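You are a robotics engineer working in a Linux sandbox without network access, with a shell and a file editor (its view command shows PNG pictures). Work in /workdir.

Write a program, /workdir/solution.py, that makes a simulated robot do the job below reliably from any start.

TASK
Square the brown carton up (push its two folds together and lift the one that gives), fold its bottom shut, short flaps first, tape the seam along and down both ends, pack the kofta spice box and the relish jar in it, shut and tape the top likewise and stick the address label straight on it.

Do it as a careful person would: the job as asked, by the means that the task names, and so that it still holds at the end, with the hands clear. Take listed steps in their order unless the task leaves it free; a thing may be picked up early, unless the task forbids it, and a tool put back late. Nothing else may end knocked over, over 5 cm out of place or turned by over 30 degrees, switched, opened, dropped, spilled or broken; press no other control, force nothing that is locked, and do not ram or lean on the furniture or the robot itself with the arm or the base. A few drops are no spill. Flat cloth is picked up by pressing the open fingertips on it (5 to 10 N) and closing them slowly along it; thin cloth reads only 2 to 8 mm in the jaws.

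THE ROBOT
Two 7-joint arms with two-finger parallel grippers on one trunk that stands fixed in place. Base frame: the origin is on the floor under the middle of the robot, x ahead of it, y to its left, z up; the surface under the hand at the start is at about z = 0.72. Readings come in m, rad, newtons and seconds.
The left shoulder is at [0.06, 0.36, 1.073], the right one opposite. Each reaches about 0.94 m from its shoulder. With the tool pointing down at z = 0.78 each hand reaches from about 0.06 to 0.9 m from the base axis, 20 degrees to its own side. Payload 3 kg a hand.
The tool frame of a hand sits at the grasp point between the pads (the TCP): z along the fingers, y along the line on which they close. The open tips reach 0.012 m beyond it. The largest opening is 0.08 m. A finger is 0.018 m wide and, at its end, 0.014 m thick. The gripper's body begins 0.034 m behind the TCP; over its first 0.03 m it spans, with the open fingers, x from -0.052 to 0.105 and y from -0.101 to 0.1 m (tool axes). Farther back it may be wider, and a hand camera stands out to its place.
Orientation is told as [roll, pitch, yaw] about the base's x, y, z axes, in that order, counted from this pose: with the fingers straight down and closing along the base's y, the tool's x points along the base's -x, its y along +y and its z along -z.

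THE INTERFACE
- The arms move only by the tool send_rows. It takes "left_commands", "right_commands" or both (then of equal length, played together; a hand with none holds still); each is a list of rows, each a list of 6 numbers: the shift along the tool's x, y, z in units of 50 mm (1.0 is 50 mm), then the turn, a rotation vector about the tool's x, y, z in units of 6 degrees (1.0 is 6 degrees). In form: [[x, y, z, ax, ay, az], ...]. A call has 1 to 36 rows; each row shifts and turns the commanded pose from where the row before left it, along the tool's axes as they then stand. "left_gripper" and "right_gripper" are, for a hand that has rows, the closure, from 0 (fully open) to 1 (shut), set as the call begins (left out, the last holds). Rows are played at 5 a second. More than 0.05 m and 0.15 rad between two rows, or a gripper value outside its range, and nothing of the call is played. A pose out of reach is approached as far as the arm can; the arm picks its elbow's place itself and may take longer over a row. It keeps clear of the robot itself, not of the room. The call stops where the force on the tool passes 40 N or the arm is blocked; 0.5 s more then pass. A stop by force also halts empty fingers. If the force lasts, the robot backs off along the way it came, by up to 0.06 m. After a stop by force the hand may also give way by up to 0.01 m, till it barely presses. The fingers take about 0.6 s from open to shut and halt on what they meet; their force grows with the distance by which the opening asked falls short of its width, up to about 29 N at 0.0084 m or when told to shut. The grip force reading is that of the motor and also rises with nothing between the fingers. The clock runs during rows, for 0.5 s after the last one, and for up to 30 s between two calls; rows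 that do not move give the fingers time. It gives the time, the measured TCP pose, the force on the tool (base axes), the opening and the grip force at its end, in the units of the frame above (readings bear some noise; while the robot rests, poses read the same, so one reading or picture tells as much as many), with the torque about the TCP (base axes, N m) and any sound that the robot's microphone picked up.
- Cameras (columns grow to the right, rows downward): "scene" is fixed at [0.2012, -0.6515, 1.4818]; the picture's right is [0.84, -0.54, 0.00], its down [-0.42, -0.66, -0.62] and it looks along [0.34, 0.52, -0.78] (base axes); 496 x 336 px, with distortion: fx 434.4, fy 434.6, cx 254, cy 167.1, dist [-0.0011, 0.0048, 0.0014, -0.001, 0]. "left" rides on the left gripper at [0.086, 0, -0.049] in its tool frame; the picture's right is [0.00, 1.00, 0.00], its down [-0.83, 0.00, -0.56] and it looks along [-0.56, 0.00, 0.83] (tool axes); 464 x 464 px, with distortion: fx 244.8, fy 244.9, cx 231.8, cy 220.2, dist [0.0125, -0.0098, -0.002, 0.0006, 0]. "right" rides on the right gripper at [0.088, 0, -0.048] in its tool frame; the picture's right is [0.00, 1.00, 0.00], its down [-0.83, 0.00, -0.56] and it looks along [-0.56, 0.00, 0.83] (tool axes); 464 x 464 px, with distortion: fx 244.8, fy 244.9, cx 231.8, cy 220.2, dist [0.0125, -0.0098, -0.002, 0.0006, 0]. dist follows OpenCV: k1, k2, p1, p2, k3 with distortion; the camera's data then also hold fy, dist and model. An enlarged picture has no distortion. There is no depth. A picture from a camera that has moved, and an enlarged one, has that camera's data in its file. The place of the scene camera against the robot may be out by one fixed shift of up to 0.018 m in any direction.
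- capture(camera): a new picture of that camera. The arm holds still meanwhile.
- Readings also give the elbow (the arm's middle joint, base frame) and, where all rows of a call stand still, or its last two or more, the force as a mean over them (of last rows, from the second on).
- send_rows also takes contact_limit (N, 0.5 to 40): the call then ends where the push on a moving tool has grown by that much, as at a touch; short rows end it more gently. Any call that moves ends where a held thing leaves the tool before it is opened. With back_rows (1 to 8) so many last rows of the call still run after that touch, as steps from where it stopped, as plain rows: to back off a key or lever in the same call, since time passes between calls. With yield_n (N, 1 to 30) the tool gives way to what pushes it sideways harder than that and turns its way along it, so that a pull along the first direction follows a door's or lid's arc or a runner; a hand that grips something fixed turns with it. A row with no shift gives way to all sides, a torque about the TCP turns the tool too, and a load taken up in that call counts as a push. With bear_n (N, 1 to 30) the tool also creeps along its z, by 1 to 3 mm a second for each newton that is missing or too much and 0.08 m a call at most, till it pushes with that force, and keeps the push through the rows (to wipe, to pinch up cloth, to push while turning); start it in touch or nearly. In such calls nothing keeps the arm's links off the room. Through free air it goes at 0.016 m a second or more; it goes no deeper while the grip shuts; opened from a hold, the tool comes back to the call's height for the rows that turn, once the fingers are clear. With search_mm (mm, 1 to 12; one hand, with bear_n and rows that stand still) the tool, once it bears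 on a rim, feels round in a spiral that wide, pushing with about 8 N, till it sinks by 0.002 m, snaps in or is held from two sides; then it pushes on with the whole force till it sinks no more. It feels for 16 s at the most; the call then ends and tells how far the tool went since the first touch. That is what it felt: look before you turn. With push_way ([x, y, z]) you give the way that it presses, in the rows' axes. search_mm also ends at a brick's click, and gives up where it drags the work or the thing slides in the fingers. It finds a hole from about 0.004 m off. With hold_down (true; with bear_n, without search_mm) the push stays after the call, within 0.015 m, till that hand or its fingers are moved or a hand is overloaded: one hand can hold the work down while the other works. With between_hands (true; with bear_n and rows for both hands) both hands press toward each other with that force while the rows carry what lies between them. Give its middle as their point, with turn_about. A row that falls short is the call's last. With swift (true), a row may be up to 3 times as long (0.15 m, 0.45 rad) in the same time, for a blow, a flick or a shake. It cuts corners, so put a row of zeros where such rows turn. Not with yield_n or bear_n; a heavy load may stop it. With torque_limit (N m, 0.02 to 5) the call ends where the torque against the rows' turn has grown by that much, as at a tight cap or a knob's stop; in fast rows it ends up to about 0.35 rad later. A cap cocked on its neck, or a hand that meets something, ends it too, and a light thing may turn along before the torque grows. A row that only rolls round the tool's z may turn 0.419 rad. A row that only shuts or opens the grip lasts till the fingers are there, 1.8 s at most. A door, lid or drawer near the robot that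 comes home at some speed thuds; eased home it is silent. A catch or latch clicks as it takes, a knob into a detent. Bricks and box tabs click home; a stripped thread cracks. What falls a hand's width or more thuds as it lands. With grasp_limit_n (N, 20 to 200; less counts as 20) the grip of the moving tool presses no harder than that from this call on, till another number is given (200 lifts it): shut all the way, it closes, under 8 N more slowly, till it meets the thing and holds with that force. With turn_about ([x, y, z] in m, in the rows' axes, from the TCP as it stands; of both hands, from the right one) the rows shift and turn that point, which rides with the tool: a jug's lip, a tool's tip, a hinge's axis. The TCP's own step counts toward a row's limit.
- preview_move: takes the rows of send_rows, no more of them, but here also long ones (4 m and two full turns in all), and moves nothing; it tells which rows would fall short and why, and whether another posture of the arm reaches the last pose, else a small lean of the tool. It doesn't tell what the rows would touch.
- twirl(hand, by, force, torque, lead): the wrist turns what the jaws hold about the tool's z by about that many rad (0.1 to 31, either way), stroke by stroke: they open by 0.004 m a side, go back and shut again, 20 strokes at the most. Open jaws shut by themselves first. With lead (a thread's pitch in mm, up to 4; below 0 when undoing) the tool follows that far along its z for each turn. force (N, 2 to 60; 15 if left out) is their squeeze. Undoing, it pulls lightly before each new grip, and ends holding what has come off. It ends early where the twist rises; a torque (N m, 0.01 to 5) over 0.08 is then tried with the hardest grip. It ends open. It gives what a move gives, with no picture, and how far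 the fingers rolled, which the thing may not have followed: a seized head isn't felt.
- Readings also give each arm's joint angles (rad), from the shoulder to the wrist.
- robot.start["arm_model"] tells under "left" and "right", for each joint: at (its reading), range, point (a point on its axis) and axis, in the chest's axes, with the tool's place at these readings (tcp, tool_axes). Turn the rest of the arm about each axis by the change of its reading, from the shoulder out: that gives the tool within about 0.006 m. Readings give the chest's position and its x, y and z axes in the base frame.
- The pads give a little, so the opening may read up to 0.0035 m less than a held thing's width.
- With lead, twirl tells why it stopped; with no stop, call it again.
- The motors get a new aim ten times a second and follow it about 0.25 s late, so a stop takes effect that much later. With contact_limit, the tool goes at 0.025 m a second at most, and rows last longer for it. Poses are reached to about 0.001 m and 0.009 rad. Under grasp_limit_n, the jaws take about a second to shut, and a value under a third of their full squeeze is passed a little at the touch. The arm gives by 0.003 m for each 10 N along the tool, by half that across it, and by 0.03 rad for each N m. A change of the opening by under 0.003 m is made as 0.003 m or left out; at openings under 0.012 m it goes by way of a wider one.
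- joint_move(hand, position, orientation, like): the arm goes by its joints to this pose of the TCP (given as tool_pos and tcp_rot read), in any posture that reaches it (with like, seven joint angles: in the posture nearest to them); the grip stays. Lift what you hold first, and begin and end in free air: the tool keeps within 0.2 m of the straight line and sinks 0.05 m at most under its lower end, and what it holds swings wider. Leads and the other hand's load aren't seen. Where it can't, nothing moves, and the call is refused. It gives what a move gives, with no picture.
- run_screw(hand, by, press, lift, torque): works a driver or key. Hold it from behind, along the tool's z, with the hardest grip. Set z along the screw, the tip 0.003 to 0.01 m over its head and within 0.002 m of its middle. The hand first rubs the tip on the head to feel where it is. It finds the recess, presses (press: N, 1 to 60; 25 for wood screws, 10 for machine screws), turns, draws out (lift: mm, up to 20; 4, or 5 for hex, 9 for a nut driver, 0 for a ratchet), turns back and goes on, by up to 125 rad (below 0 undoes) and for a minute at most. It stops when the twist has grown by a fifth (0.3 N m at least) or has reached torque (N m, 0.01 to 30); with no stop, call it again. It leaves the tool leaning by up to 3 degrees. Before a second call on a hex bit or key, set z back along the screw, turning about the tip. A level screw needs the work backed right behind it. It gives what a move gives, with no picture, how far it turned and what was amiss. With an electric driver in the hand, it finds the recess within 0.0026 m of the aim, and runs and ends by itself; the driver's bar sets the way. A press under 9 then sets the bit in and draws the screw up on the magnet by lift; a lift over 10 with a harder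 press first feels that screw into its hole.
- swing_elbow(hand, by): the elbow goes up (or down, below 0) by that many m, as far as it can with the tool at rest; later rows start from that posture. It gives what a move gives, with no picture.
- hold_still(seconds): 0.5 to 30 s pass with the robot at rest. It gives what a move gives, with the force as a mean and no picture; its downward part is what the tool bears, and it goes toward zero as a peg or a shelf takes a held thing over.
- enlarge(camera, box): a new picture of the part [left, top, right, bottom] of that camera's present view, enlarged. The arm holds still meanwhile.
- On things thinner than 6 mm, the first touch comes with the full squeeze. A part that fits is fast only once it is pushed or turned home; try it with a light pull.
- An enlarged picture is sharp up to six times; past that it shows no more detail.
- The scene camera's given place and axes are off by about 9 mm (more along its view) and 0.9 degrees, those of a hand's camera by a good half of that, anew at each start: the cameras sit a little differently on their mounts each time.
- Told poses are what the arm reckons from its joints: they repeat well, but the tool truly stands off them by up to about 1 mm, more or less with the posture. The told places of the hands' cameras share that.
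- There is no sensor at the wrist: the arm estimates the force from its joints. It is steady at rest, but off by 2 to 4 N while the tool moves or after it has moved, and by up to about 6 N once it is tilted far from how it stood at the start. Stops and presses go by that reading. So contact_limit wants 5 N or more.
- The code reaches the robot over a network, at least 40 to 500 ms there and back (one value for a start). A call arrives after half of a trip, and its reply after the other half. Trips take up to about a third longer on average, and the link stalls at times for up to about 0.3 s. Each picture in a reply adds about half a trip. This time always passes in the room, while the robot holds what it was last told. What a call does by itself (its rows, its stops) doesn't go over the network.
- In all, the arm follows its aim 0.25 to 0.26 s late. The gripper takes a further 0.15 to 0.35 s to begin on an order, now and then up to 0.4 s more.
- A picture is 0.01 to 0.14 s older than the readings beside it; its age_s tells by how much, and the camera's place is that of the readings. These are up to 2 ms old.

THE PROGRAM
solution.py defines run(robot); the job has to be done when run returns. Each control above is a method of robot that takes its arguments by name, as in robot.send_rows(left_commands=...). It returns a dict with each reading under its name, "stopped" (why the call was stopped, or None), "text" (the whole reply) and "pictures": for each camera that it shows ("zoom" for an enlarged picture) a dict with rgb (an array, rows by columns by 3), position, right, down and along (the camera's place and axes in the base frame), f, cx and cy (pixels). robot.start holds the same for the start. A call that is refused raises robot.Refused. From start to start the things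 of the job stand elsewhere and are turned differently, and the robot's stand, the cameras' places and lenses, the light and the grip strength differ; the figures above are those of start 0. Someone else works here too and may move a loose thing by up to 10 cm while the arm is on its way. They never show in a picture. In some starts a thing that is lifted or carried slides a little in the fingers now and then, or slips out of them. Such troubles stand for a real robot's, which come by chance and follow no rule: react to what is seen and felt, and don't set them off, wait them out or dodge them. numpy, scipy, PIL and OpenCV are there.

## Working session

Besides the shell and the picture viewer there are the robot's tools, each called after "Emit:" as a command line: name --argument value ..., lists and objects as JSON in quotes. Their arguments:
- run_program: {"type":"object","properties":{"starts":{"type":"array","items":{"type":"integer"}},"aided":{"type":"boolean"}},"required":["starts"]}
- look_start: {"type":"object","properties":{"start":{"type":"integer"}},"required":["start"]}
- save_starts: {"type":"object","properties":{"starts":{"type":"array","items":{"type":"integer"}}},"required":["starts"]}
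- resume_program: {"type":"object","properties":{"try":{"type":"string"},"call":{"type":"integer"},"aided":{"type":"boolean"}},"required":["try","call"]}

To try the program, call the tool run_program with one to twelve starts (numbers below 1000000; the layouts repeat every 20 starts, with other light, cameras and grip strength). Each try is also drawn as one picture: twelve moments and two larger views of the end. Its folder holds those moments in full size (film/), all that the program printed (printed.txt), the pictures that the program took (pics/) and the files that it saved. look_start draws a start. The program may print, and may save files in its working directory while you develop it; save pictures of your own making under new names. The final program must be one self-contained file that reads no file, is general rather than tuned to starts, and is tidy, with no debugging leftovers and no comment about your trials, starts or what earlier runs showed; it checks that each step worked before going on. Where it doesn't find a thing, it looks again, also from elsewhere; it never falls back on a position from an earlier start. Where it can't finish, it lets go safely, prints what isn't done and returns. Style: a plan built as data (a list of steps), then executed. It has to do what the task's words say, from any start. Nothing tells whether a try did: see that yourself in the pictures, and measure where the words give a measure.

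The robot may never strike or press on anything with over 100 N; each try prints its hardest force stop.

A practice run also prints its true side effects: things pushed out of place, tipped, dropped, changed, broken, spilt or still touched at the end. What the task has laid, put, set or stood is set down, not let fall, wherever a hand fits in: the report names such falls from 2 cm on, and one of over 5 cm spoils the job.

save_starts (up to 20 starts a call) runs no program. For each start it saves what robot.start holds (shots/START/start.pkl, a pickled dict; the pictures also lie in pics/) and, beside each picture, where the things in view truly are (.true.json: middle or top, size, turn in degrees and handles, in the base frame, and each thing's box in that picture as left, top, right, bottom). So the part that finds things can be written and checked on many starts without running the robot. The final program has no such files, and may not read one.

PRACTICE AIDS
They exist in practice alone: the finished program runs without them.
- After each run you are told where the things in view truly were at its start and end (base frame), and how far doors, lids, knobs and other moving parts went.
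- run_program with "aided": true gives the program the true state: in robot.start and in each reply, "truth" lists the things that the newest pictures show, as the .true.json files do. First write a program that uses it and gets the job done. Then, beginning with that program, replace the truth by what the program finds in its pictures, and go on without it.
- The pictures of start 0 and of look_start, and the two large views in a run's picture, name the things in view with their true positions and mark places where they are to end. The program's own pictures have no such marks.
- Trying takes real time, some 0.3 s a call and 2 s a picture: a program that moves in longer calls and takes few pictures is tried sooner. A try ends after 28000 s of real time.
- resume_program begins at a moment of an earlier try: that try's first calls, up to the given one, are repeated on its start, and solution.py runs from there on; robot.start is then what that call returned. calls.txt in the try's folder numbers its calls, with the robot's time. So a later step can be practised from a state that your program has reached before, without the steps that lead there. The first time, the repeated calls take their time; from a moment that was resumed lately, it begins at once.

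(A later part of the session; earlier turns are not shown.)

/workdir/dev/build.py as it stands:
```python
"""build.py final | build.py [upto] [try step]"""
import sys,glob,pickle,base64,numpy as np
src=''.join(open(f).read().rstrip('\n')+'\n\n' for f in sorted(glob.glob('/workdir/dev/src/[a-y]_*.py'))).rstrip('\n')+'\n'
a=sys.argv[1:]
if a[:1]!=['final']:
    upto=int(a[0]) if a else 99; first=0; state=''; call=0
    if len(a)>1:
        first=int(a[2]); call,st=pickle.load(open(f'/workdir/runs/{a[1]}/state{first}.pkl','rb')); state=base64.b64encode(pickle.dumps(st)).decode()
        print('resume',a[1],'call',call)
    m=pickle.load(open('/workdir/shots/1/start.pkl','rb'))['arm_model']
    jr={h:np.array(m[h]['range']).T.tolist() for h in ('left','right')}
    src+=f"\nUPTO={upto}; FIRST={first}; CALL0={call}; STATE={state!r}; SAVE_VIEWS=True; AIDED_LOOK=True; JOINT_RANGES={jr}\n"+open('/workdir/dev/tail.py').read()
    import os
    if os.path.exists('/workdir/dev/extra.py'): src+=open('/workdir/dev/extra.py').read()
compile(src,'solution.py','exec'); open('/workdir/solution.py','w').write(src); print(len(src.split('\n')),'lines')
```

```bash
                r=vec(*r); assert np.linalg.norm(r[:3])<=1 and np.linalg.norm(r[3:])*6<8.59
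                p,R=s.P[h]; s.P[h]=Pose(p+R@r[:3]*.05,R@Rotation.from_rotvec(r[3:]*6,degrees=True).as_matrix())
            if not KIN: continue
            for h in hs:
                p,R=s.P[h]; last=s.__dict__.setdefault('last',{}).get(h)
                if last is not None and i<len(rows)-1 and np.linalg.norm(last.p-p)<.025 and np.abs(last.R-R).max()<.1: continue
                s.last[h]=s.P[h]; a=ARM[h]; q,e1,e2=a.ik(s.q[h],p,R,8); 
                if e1>.002: q,e1,e2=a.ik(q,p,R,20)
                s.q[h]=q; m=np.minimum(q-a.lo,a.hi-q)
                if e1+e2*.002>.003: s.flag(h[0]+'REACH'+f'j{m.argmin()+1}',-e1-e2*.002)
                elif m.min()<.08: s.flag(h[0]+f'j{m.argmin()+1}',m.min())
                pts=hand_points([s.P[h]],round(s.o[h+'_width'],2)); o=[x for x in HANDS if x!=h][0]
                for name,sh in s.job.shapes.items():
                    if name!='carton' and name not in s.free and not (name in('jar','box','gun') and np.linalg.norm(p[:2]-s.job.places[name][:2])<.06):
                        c=clearance(pts,sh)
                        if c<.005: s.flag(h[0]+'-'+name,c)
                c=clearance(pts,hand_blocks(s.P[o],s.o[o+'_width']))
                if c<.015: s.flag('hands',c)
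                A,B=a.fk(q)[2],ARM[o].fk(s.q[o])[2]
                d=min(np.linalg.norm(u-v) for u in (A[3],A[4],(A[3]+A[4])/2) for v in (B[3],B[4],(B[3]+B[4])/2))
                if d<.215: s.flag('arms',d)
        for h in HANDS: s.o[h+'_tool_pos']=s.P[h].p; s.o[h+'_tcp_rot']=Rotation.from_matrix(s.P[h].R@FINGERS_DOWN).as_euler('xyz')
        return dict(s.o,stopped=None,text='heard: rip, snap')
def _seek(job,name,views=(),near=None,roughly=False): job.note(name,job.places[name]); return job.places[name]
def _ml(job,guess,shear): job.watch(guess.at(z=TABLE+.17)); job.note('carton',guess); return 88
def _ms(job,flaps,shear=88,guess=None):
    p=guess or job.carton; job.watch(p.at(z=job.rim)); half=SIDE+FLAP*sin(max(0,-min(flaps))); job.note('carton',p,[Block.standing(p,(-END,END),(-half,half),(0,job.rim+FLAP-TABLE))]); return shear,np.array(flaps)
Job.look=lambda job,hand: None; Job.seek=_seek; Job.measure_lying=_ml; Job.measure_standing=_ms
if os.path.exists('dry_extra.py'): exec(open('dry_extra.py').read())
KIN=sys.argv[1]=='kin'; L=layouts(); ims=[]
for k in (map(int,sys.argv[2:]) if sys.argv[2:] else range(20)):
    r=Mock(k); job=r.job=Job(r); P=dict(L[k]); job.table=P.pop('table'); t0=time.time(); r.step=0; r.free=()
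    for n,p in P.items(): job.note(n,p)
    job.arms.fly_both([PARK[h] for h in HANDS]); ex=[]; moves=0; before=dict(job.places)
    for r.step,st in list(enumerate(PLAN))[1:]:
        r.free=('label',) if 'label' in st.name else ()
        try: st.action(job,*st.arguments)
        except Exception as e: print('  EXC',st.name,repr(e)); traceback.print_exc(limit=-2); break
        for n in ('jar','box'):
            if job.places[n]!=before[n]: moves+=1; ex.append((block_faces(n,job.places[n]),(0,0,255) if r.step<3 else (200,0,200)))
        before=dict(job.places)
    S_=job.spots; fixed=[b for n in ('label','gun','leaflet') for b in blocks_of(n,P[n])]; w=S_['work']
    print(k,f"slide {S_['square'].distance(P['carton'])*1000:.0f} sq {clearance(placed(squaring_room(),S_['square']),fixed)*1000:.0f} stand {np.round(S_['stand'][:2],2)} work {np.round(w,3)} room {clearance(w.at(z=0)+working_room(w.yaw),fixed)*1000:.0f} reach {reach_margin('right',taping_extremes(w,RIM_INVERTED)+taping_extremes(w,RIM_UPRIGHT))*1000:.0f} moves {moves} t={r.t:.0f}s cpu {time.time()-t0:.0f}",'; '.join(f'{a} {b} {c} {v:.3f}' for (a,b,c),v in r.bad.items()),flush=True)
    ex+=[(lying_faces(S_['square']),(0,120,0)),(standing_faces((*w,90,*OPEN),RIM_INVERTED),(0,0,0)),(standing_faces((*S_['stand'],90,*OPEN),RIM_INVERTED),(0,160,160))]
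    im=paint(L[k],ex); cv2.putText(im,str(k),(5,20),0,.6,(0,0,0)); ims.append(im)
save(ims,5)
E
sed -i "s/^exec(''.join(open(f).read() for f in sorted(glob.glob('\/workdir\/dev\/src\/\[a-y\]_\*.py'))))/exec(compile(''.join(open(f).read().rstrip('\\\\n')+'\\\\n\\\\n' for f in sorted(glob.glob('\/workdir\/dev\/src\/[a-y]_*.py'))),'\/workdir\/solution.py','exec'))/" lib.py; head -3 lib.py; python build.py; time python dry.py nokin
```

```text
import glob,pickle,sys,time
exec(compile(''.join(open(f).read().rstrip('\n')+'\n\n' for f in sorted(glob.glob('/workdir/dev/src/[a-y]_*.py'))),'/workdir/solution.py','exec'))
np.set_printoptions(precision=4, suppress=True, linewidth=200)
1620 lines
0 slide 21 sq -0 stand [ 0.52 -0.14] work [ 0.52 -0.22 20.  ] room 21 reach 20 moves 2 t=695s cpu 4 
1 slide 75 sq 16 stand [ 0.52 -0.14] work [ 0.57 -0.25 15.  ] room 21 reach 20 moves 1 t=670s cpu 4 
2 slide 64 sq 13 stand [ 0.48 -0.16] work [ 0.49 -0.16 30.  ] room 25 reach 21 moves 2 t=695s cpu 7 
3 slide 47 sq 12 stand [ 0.48 -0.18] work [ 0.54 -0.22 20.  ] room 21 reach 21 moves 1 t=666s cpu 6 
4 slide 106 sq 17 stand [ 0.48 -0.18] work [ 0.48 -0.22 25.  ] room 20 reach 22 moves 2 t=690s cpu 5 
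5 slide 101 sq 9 stand [ 0.52 -0.1 ] work [ 0.52 -0.1  30.  ] room 20 reach 18 moves 1 t=678s cpu 4 
6 slide 75 sq 16 stand [ 0.58 -0.06] work [ 0.55 -0.19 25.  ] room 25 reach 20 moves 1 t=664s cpu 4 
7 slide 101 sq 15 stand [ 0.46 -0.2 ] work [ 0.45  -0.235 30.   ] room 20 reach 26 moves 1 t=666s cpu 4 
8 slide 62 sq -5 stand [ 0.48 -0.18] work [ 0.47 -0.19 30.  ] room 16 reach 23 moves 0 t=640s cpu 5 
9 slide 75 sq 17 stand [ 0.56 -0.1 ] work [ 0.56  -0.175 20.   ] room 19 reach 18 moves 1 t=665s cpu 5 
10 slide 117 sq 24 stand [ 0.56 -0.12] work [ 0.55  -0.205 20.   ] room 19 reach 20 moves 1 t=665s cpu 5 
11 slide 21 sq 2 stand [ 0.44 -0.18] work [ 0.45  -0.175 30.   ] room 0 reach 5 moves 2 t=690s cpu 6 
12 slide 95 sq 37 stand [ 0.52 -0.14] work [ 0.56  -0.205 20.   ] room 22 reach 20 moves 2 t=691s cpu 7 
13 slide 0 sq 16 stand [ 0.5  -0.16] work [ 0.5  -0.16 30.  ] room 22 reach 22 moves 2 t=679s cpu 7 
14 slide 127 sq 22 stand [ 0.56 -0.12] work [ 0.54  -0.205 20.   ] room 19 reach 19 moves 1 t=667s cpu 6 
15 slide 54 sq 28 stand [ 0.56 -0.1 ] work [ 0.57 -0.25 15.  ] room 21 reach 20 moves 2 t=690s cpu 4 
16 slide 34 sq 19 stand [ 0.58 -0.06] work [ 0.54  -0.115 25.   ] room 16 reach 16 moves 1 t=668s cpu 4 
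17 slide 109 sq 22 stand [ 0.48 -0.18] work [ 0.47  -0.175 30.   ] room 21 reach 22 moves 2 t=690s cpu 6 
18 slide 186 sq 12 stand [ 0.58 -0.08] work [ 0.55 -0.19 25.  ] room 20 reach 20 moves 2 t=696s cpu 7 
19 slide 108 sq 17 stand [ 0.52 -0.14] work [ 0.55 -0.22 20.  ] room 19 reach 21 moves 1 t=668s cpu 6 
real	1m46.519s
user	1m45.962s
sys	0m0.257s
```

```bash
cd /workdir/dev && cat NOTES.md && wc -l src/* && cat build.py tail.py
```

```text
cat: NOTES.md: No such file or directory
```

```bash
cd /workdir/dev && cat src/a_geom.py src/e_arms.py
```

```text
"""Erect a flat carton, tape its bottom, pack it, tape its top and label it, with two arms.

The hand cameras find everything; the job is the list PLAN at the end of this file.
Lengths are in metres, angles in degrees, all in the base frame.
"""
from functools import lru_cache
from itertools import product
from typing import Callable, NamedTuple

import cv2
import numpy as np
from scipy.ndimage import gaussian_filter1d, map_coordinates
from scipy.optimize import least_squares
from scipy.spatial.transform import Rotation

# ---------------------------------------------------------------- dimensions

TABLE = 0.72
LENGTH, WIDTH, HEIGHT, FLAP, CARD = 0.22, 0.15, 0.101, 0.076, 0.0035   # carton, inside
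SIDE, END = WIDTH / 2 + CARD, LENGTH / 2 + CARD          # outer faces, from the middle
SIDE_HINGE, END_HINGE = SIDE - CARD / 2, END - CARD / 2
SHORT_DROP = 0.004                                       # short flaps hinge lower than long ones
RIM_INVERTED = TABLE + FLAP + HEIGHT                     # upper hinges when it stands on its flaps
RIM_UPRIGHT = TABLE + HEIGHT + 0.0015
FLOOR = 0.0075                                           # two layers of flap
JAR_RADIUS, JAR_HEIGHT = 0.026, 0.064
BOX_SIZE = np.array([0.085, 0.045, 0.040])
THICKNESS = {"jar": 2 * JAR_RADIUS, "box": BOX_SIZE[1]}
LABEL_LENGTH, LABEL_WIDTH, LABEL_Z = 0.114, 0.076, TABLE + 0.075
TIP = 0.012                                              # fingertips beyond the TCP
SHOULDER = {"left": np.array([0.06, 0.36, 1.073]), "right": np.array([0.06, -0.36, 1.073])}
HANDS = ("left", "right")


class Trouble(Exception):
    """Something did not go as planned."""


# ---------------------------------------------------------------- geometry

X, Y, Z = np.eye(3)
FINGERS_DOWN = np.diag([-1.0, 1.0, -1.0])


def vec(*values):
    return np.array(values, float)


def unit(v):
    return v / np.linalg.norm(v)


def sin(angle):
    return np.sin(np.radians(angle))


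def cos(angle):
    return np.cos(np.radians(angle))


def turn(axis, angle):
    return Rotation.from_rotvec(unit(axis) * np.radians(angle)).as_matrix()


def heading(yaw):
    return vec(cos(yaw), sin(yaw), 0)


def yaw_of(way):
    return np.degrees(np.arctan2(way[1], way[0]))


def wrap(angle, period=360):
    return (angle + period / 2) % period - period / 2


class Pose(NamedTuple):
    """Place and axes of a tool."""
    p: np.ndarray
    R: np.ndarray

    def moved(self, shift):
        return Pose(self.p + shift, self.R)

    def raised(self, rise):
        return self.moved(Z * rise)

    def at_height(self, z):
        return self.raised(z - self.p[2])


class Place(NamedTuple):
    """Where a thing stands on the table; `along` is its long axis."""
    x: float
    y: float
    yaw: float = 0.0

    @property
    def along(self):
        return heading(self.yaw)

    @property
    def across(self):
        return heading(self.yaw + 90)

    @property
    def axes(self):
        return np.column_stack([self.along, self.across, Z])

    def at(self, along=0.0, across=0.0, z=TABLE):
        return vec(self.x, self.y, z) + self.along * along + self.across * across

    def shifted(self, along, across=0.0, yaw=0.0):
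        return Place(*self.at(along, across)[:2], self.yaw + yaw)

    def distance(self, other):
        return np.hypot(self.x - other.x, self.y - other.y)


def hand_axes(camera_way, lean_way=None, lean=0.0):
    """Tool axes: fingers down and the camera towards camera_way, then leaned towards lean_way."""
    upright = np.column_stack([camera_way, np.cross(-Z, camera_way), -Z])
    return turn(np.cross(Z, camera_way if lean_way is None else lean_way), lean) @ upright


def tip_at(point, R):
    """The pose that has the middle of the fingertips' end face at the point."""
    return Pose(point - R[:, 2] * TIP, R)


def touching(point, normal, R):
    """The pose in which the leading edge of the shut fingertips touches a surface at the point."""
    lead = np.clip(8 * (R.T @ -normal)[:2], -1, 1) * (0.009, 0.014)
    return Pose(point - R @ vec(*lead, TIP), R)


def flap_ways(out, angle):
    """Direction from the hinge to the edge, and the outer normal, of a flap folded in by the angle."""
    return Z * cos(angle) - out * sin(angle), out * cos(angle) + Z * sin(angle)


class Block(NamedTuple):
    """A box in space."""
    centre: np.ndarray
    axes: np.ndarray
    half: np.ndarray

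    @classmethod
    def spanning(cls, origin, axes, *ranges):
        low, high = np.array(ranges, float).T
        return cls(origin + axes @ (low + high) / 2, axes, (high - low) / 2)

    @classmethod
    def standing(cls, place, *ranges):
        return cls.spanning(place.at(), place.axes, *ranges)

    def distance(self, points):
        beyond = np.abs((points - self.centre) @ self.axes) - self.half
        return np.linalg.norm(np.maximum(beyond, 0), axis=-1) + np.minimum(beyond.max(-1), 0)

    def points(self, spacing=0.016):
        lines = [np.linspace(-h, h, int(np.ceil(2 * h / spacing)) + 1) for h in self.half]
        grid = np.stack(np.meshgrid(*lines), -1).reshape(-1, 3)
        return self.centre + grid[np.isclose(np.abs(grid), self.half).any(1)] @ self.axes.T

    def faces(self):
        u, v, w = (self.axes * self.half).T
        return [quad(self.centre + s * c - a - b, 2 * a, 2 * b)
                for a, b, c in ((u, v, w), (v, w, u), (w, u, v)) for s in (-1, 1)]


def quad(corner, one, other):
    return np.array([corner, corner + one, corner + one + other, corner + other])


def disc(centre, radius, corners=20):
    angles = np.arange(corners) * 360 / corners
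    return centre + radius * np.column_stack([cos(angles), sin(angles), 0 * angles])


# ---------------------------------------------------------------- the arms

CAMERA = Pose(vec(0.087, 0, -0.0485), turn(Y, -34.26) @ turn(Z, 90))      # in tool axes


def viewpoint(eye, target, yaw):
    """The hand pose that puts its camera at the eye, looking at the target."""
    along = unit(target - eye)
    right = unit(heading(yaw + 90) - along * (heading(yaw + 90) @ along))
    R = np.column_stack([right, np.cross(along, right), along]) @ CAMERA.R.T
    return Pose(eye - R @ CAMERA.p, R)


def twist_and_lean(hand, pose):
    """A pose's yaw, counted within the wrist's range, and the lean that comes on top of it."""
    axis = np.cross(-Z, pose.R[:, 2])
    lean = axis * np.arctan2(np.linalg.norm(axis), -pose.R[2, 2]) / max(np.linalg.norm(axis), 1e-9)
    middle = yaw_of(pose.p - SHOULDER[hand]) + (45 if hand == "right" else -45)
    yaw = middle + wrap(yaw_of(-Rotation.from_rotvec(-lean).apply(pose.R[:, 0])) - middle)
    return yaw, turn(Z, -yaw) @ lean


def glide(hand, start, end, count=8):
    """Poses from start to end that turn the wrist the way round that it can go."""
    (yaw0, lean0), (yaw1, lean1) = twist_and_lean(hand, start), twist_and_lean(hand, end)
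    return [Pose(start.p + (end.p - start.p) * t, turn(Z, yaw0 + (yaw1 - yaw0) * t)
                 @ Rotation.from_rotvec(lean0 + (lean1 - lean0) * t).as_matrix() @ FINGERS_DOWN)
            for t in np.arange(1, count + 1) / count]


class Arms:
    """Sends the hands along poses and keeps their latest readings."""

    def __init__(self, robot):
        self.robot, self.reply, self.heard = robot, robot.start, ""
        self.aim = {hand: self.pose(hand) for hand in HANDS}

    def pose(self, hand):
        R = Rotation.from_euler("xyz", self.reply[hand + "_tcp_rot"]).as_matrix() @ FINGERS_DOWN
        return Pose(vec(*self.reply[hand + "_tool_pos"]), R)

    def force(self, hand):
        return vec(*self.reply[hand + "_wrist_force"])

    def width(self, hand):
        return self.reply[hand + "_width"]

    def rows_for(self, paths, step, spin):
        rows = {hand: [] for hand in paths}
        for ends in zip(*paths.values()):
            legs = [(end.p - self.aim[hand].p, Rotation.from_matrix(self.aim[hand].R.T @ end.R).as_rotvec(degrees=True))
                    for hand, end in zip(paths, ends)]
            count = int(max(max(np.linalg.norm(shift) / step, np.linalg.norm(twist) / spin) for shift, twist in legs)) + 1
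            for hand, end, (shift, twist) in zip(paths, ends, legs):
                for k in range(count):
                    R = self.aim[hand].R @ Rotation.from_rotvec(twist * k / count, degrees=True).as_matrix()
                    rows[hand].append(np.concatenate([R.T @ shift / 0.05, twist / 6]) / count)
                self.aim[hand] = end
        return rows

    def follow(self, paths, grips, step=0.048, spin=8.4, rest=0, **options):
        """Plays the hands' paths together. True if a touch that was asked for ended them."""
        rows = {hand: np.array(own + [np.zeros(6)] * rest) for hand, own in self.rows_for(paths, step, spin).items()}
        options.update({hand + "_gripper": grip for hand, grip in zip(paths, grips) if grip is not None})
        for first in range(0, max(map(len, rows.values())), 36):
            self.reply = self.robot.send_rows(**{hand + "_commands": own[first:first + 36].tolist()
                                                 for hand, own in rows.items()}, **options)
            lines = self.reply["text"].splitlines()
            self.heard += " ".join(line for line in lines if line.startswith("heard"))
            fault = self.reply["stopped"] or next((line for line in lines if "out of reach" in line), None)
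            if fault:
                self.aim.update({hand: self.pose(hand) for hand in paths})
                if "as much as was asked" in fault:
                    return True
                raise Trouble(fault)
        return False

    def go(self, hand, *poses, grip=None, **options):
        return self.follow({hand: poses or [self.aim[hand]]}, [grip], **options)

    def go_both(self, *pairs, grips=(None, None), **options):
        """Each pair is a pose for the left hand and one for the right; None keeps a hand where it is."""
        paths = {hand: [self.aim[hand]] for hand in HANDS}
        for pair in pairs:
            for hand, pose in zip(HANDS, pair):
                paths[hand].append(paths[hand][-1] if pose is None else pose)
        return self.follow({hand: path[1:] for hand, path in paths.items()}, grips, **options)

    def fly(self, hand, pose, *then, **options):
        return self.go(hand, *glide(hand, self.aim[hand], pose), *then, **options)

    def fly_both(self, pair, *then, **options):
        glides = [glide(hand, self.aim[hand], pose) for hand, pose in zip(HANDS, pair)]
        return self.go_both(*zip(*glides), *then, **options)

    def rise(self, *hands, height=1.03, **options):
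        """Takes the hands (or both) straight up to the height, if they are under it."""
        low = [hand for hand in hands or HANDS if self.aim[hand].p[2] < height - 0.001]
        if low:
            self.follow({hand: [self.aim[hand].at_height(height)] for hand in low}, (), **options)

    def picture(self, hand):
        return self.robot.capture(camera=hand)["pictures"][hand]
```

```bash
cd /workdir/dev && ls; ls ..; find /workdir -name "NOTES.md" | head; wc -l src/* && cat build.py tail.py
```

```text
base.py
build.py
c2.py
coll.py
dry.py
e1.py
e10.py
e11.py
e12.py
e13.py
e14.py
e15.py
e16.py
e17.py
e18.py
e19.py
e2.py
e20.py
e21.py
e22.py
e23.py
e24.py
e25.py
e26.py
e27.py
e28.py
e29.py
e3.py
e30.py
e31.py
e32.py
e33.py
e34.py
e35.py
e36.py
e37.py
e38.py
e39.py
e4.py
e40.py
e41.py
e42.py
e43.py
e44.py
e45.py
e5.py
e6.py
e7.py
e8.py
e9.py
ext.py
k1.py
k10.py
k11.py
k2.py
k3.py
k4.py
k5.py
k6.py
k7.py
k8.py
k9.py
kin.py
lay.py
lays.py
lib.py
mont.py
o2.py
ortho.py
src
t1.py
tail.py
v1.py
v2.py
v3.py
v4.py
NOTES.md
dev
m0.png
m1.png
pics
runs
shots
solution.py
start0
/workdir/NOTES.md
  179 src/a_geom.py
  232 src/c_view.py
  180 src/d_things.py
  104 src/e_arms.py
  205 src/f_poses.py
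  122 src/h_scene.py
  130 src/j_room.py
  123 src/k_erect.py
  130 src/m_close.py
   60 src/p_pack.py
   51 src/y_plan.py
 1516 total
"""build.py final | build.py [upto] [try step]"""
import sys,glob,pickle,base64,numpy as np
src=''.join(open(f).read().rstrip('\n')+'\n\n' for f in sorted(glob.glob('/workdir/dev/src/[a-y]_*.py'))).rstrip('\n')+'\n'
a=sys.argv[1:]
if a[:1]!=['final']:
    upto=int(a[0]) if a else 99; first=0; state=''; call=0
    if len(a)>1:
        first=int(a[2]); call,st=pickle.load(open(f'/workdir/runs/{a[1]}/state{first}.pkl','rb')); state=base64.b64encode(pickle.dumps(st)).decode()
        print('resume',a[1],'call',call)
    m=pickle.load(open('/workdir/shots/1/start.pkl','rb'))['arm_model']
    jr={h:np.array(m[h]['range']).T.tolist() for h in ('left','right')}
    src+=f"\nUPTO={upto}; FIRST={first}; CALL0={call}; STATE={state!r}; SAVE_VIEWS=True; AIDED_LOOK=True; JOINT_RANGES={jr}\n"+open('/workdir/dev/tail.py').read()
    import os
    if os.path.exists('/workdir/dev/extra.py'): src+=open('/workdir/dev/extra.py').read()
compile(src,'solution.py','exec'); open('/workdir/solution.py','w').write(src); print(len(src.split('\n')),'lines')

# ======== development tail
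import sys, pickle, time, base64, traceback
np.set_printoptions(precision=4, suppress=True, linewidth=200)
TRUTH={}; _log=open('log.txt','w'); _st=dict(calls=CALL0,pic=0,job=None,step=0)
def log(*a): print(*a,file=_log,flush=True)
def _r(v,k=1,f='.0f'): return ' '.join('?' if x is None else format(x*k,f) for x in v)
def tcarton():
    T=TRUTH; c=T.get('brown carton')
    if not c: return ''
    f=lambda n: T.get('brown carton '+n,{}).get('now'); S=('left','right','front','back')
    w=f('left wall') or f('right wall')
    return f"c {_r(c['centre'],1000)} y{c['yaw']:.0f} t{c['tilt']} w{_r([w])} b {_r([f(s+' bottom flap') for s in S])} t {_r([f(s+' top flap') for s in S])}"
def _where():
    out=[]; f=sys._getframe(2)
    while f and f.f_code.co_name not in ('perform','_perform'):
        if f.f_code.co_name not in ('follow','go','go_both','fly','fly_both','picture','look','_look','look_from','<listcomp>','<dictcomp>') : out.append(f'{f.f_code.co_name}:{f.f_lineno}')
        f=f.f_back
    return '<'.join(out[:2])
class Proxy:
    def __init__(s,robot): s._r=robot; s.start=robot.start; s.Refused=robot.Refused; s._note(robot.start)
    def _note(s,o):
        t=o.get('truth') or []
        for x in (t.get('things',[]) if isinstance(t,dict) else t): TRUTH[x['name']]=x
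    def __getattr__(s,n):
        def call(**kw):
            o=getattr(s._r,n)(**kw); _st['calls']+=1; s._note(o); _st['last']=o
            if n not in ('capture','enlarge','preview_move'):
                m=f"{_st['calls']} {o['time']:.0f}s {_where()}"
                for h in HANDS:
                    if h+'_commands' in kw or kw.get('hand')==h:
                        q=vec(*o[h+'_joint angles']); lo,hi=JR[h]; g=np.minimum(q-lo,hi-q)
                        m+=f" |{h[0].upper()} {_r(o[h+'_tool_pos'],1000)} F {_r(o[h+'_wrist_force'])} w{o[h+'_width']*1000:.1f}"+(f" j{g.argmin()+1}:{g.min():.2f}" if g.min()<0.3 else '')
                m+=' | '+tcarton()+' '+' '.join(l for l in o['text'].split('\n') if l.startswith('heard') or 'out of reach' in l)+(' STOP '+o['stopped'][:90] if o['stopped'] else '')
                log(m)
            return o
        return call
_lo=vec(-2.86,-1.73,-2.86,0.105,-2.86,-0.576,-3.648); JR=JOINT_RANGES
_look0=Job.look; VIEWS=[]
def _look(job,hand):
    v=_look0(job,hand); _st['pic']+=1; name=f"v{_st['calls']:03d}{hand[0]}"
    if SAVE_VIEWS:
        p=dict(_st['last']['pictures'][hand]); p['rgb']=cv2.imencode('.png',p['rgb'])[1]
        pickle.dump(dict(p=p,T=dict(TRUTH),mount=job.mounts[hand],grey=v.grey,free=np.packbits(v.free),pose={h:tuple(job.arms.pose(h)) for h in HANDS},where=_where()),open(name+'.pkl','wb'))
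    log('   look',name,_where()); return v
Job.look=_look
def _plain(x):
    if isinstance(x,Place): return ('Place',tuple(x))
    if isinstance(x,Pose): return ('Pose',tuple(x))
    if isinstance(x,dict): return {k:_plain(v) for k,v in x.items()}
    return x
def _rich(x):
    if isinstance(x,tuple) and len(x)==2 and isinstance(x[0],str): return {'Place':Place,'Pose':Pose}[x[0]](*x[1])
    if isinstance(x,dict): return {k:_rich(v) for k,v in x.items()}
    return x
def true_place(name):
    n,d={'carton':('brown carton',0),'label':('address label',90),'jar':('relish jar',0),'box':('kofta spice box',0),'gun':('red tape gun',0),'leaflet':('leaflet',90)}.get(name,('',0))
    if n not in TRUTH: return None
    g=TRUTH[n]; p=Place(*g['centre'][:2],g['yaw']+d)
    if name=='carton' and g['centre'][2]>0.76:
        w=TRUTH.get(n+' left wall',TRUTH.get(n+' right wall',{})).get('now',90); s=1 if g['centre'][2]>0.81 else -1
        return p.shifted(0.075*cos(w),s*(0.0018+0.075*sin(w)))
    return p.shifted(-0.0965) if name=='leaflet' else p
def errs(job):
    s=''
    for name,p in job.places.items():
        t=true_place(name)
        if t is None: s+=f' {name}=({p.x:.3f},{p.y:.3f},{p.yaw:.0f})'; continue
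        d=p.axes.T@(p.at()-t.at())*1000; s+=f' {name}=({p.x:.3f},{p.y:.3f},{p.yaw:.0f})[{d[0]:.0f},{d[1]:.0f}'+('' if name=='jar' else f',{wrap(p.yaw-t.yaw,180):.0f}')+']'
    return s
_perform0=perform
def _perform(job,step):
    k=FULL.index(step)
    if STATE and _st['job'] is None:
        st=_rich(pickle.loads(base64.b64decode(STATE))); job.arms.aim=st.pop('aim'); job.__dict__.update(st)
    _st['job']=job; t0=time.process_time(); log(f"== {k} {step.name} (call {_st['calls']})")
    pickle.dump((_st['calls'],_plain(dict({a:b for a,b in job.__dict__.items() if a!='arms'},aim=job.arms.aim))),open(f'state{k}.pkl','wb'))
    if k>=UPTO: raise Trouble('end of the practice')
    def action(job,*a):
        try: return step.action(job,*a)
        except Exception as e:
            log('!! TROUBLE',repr(e)[:200],traceback.extract_tb(e.__traceback__)[-1].lineno)
            if not isinstance(e,Trouble): log(traceback.format_exc())
            raise
    try: _perform0(job,step._replace(action=action))
    finally:
        if AIDED_LOOK and TRUTH: job.arms.robot.capture(camera='scene')
        log(f'   cpu {time.process_time()-t0:.0f}s',errs(job),'|',tcarton()); pickle.dump(TRUTH,open(f'truth{k}.pkl','wb'))
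perform=_perform; FULL=list(PLAN)+[Step('end',None)]; PLAN=FULL[FIRST:min(UPTO,len(PLAN))+1]; UPTO=min(UPTO,len(FULL)-1)
_run0=run; _print=print
def run(robot):
    globals()['print']=lambda *a,**k: _print(*a,**k) if k else _print(' '.join(map(str,a))[:150])
    try: _run0(Proxy(robot))
    except Exception as e: _print('CRASH',repr(e)[:150]); log(traceback.format_exc())
```

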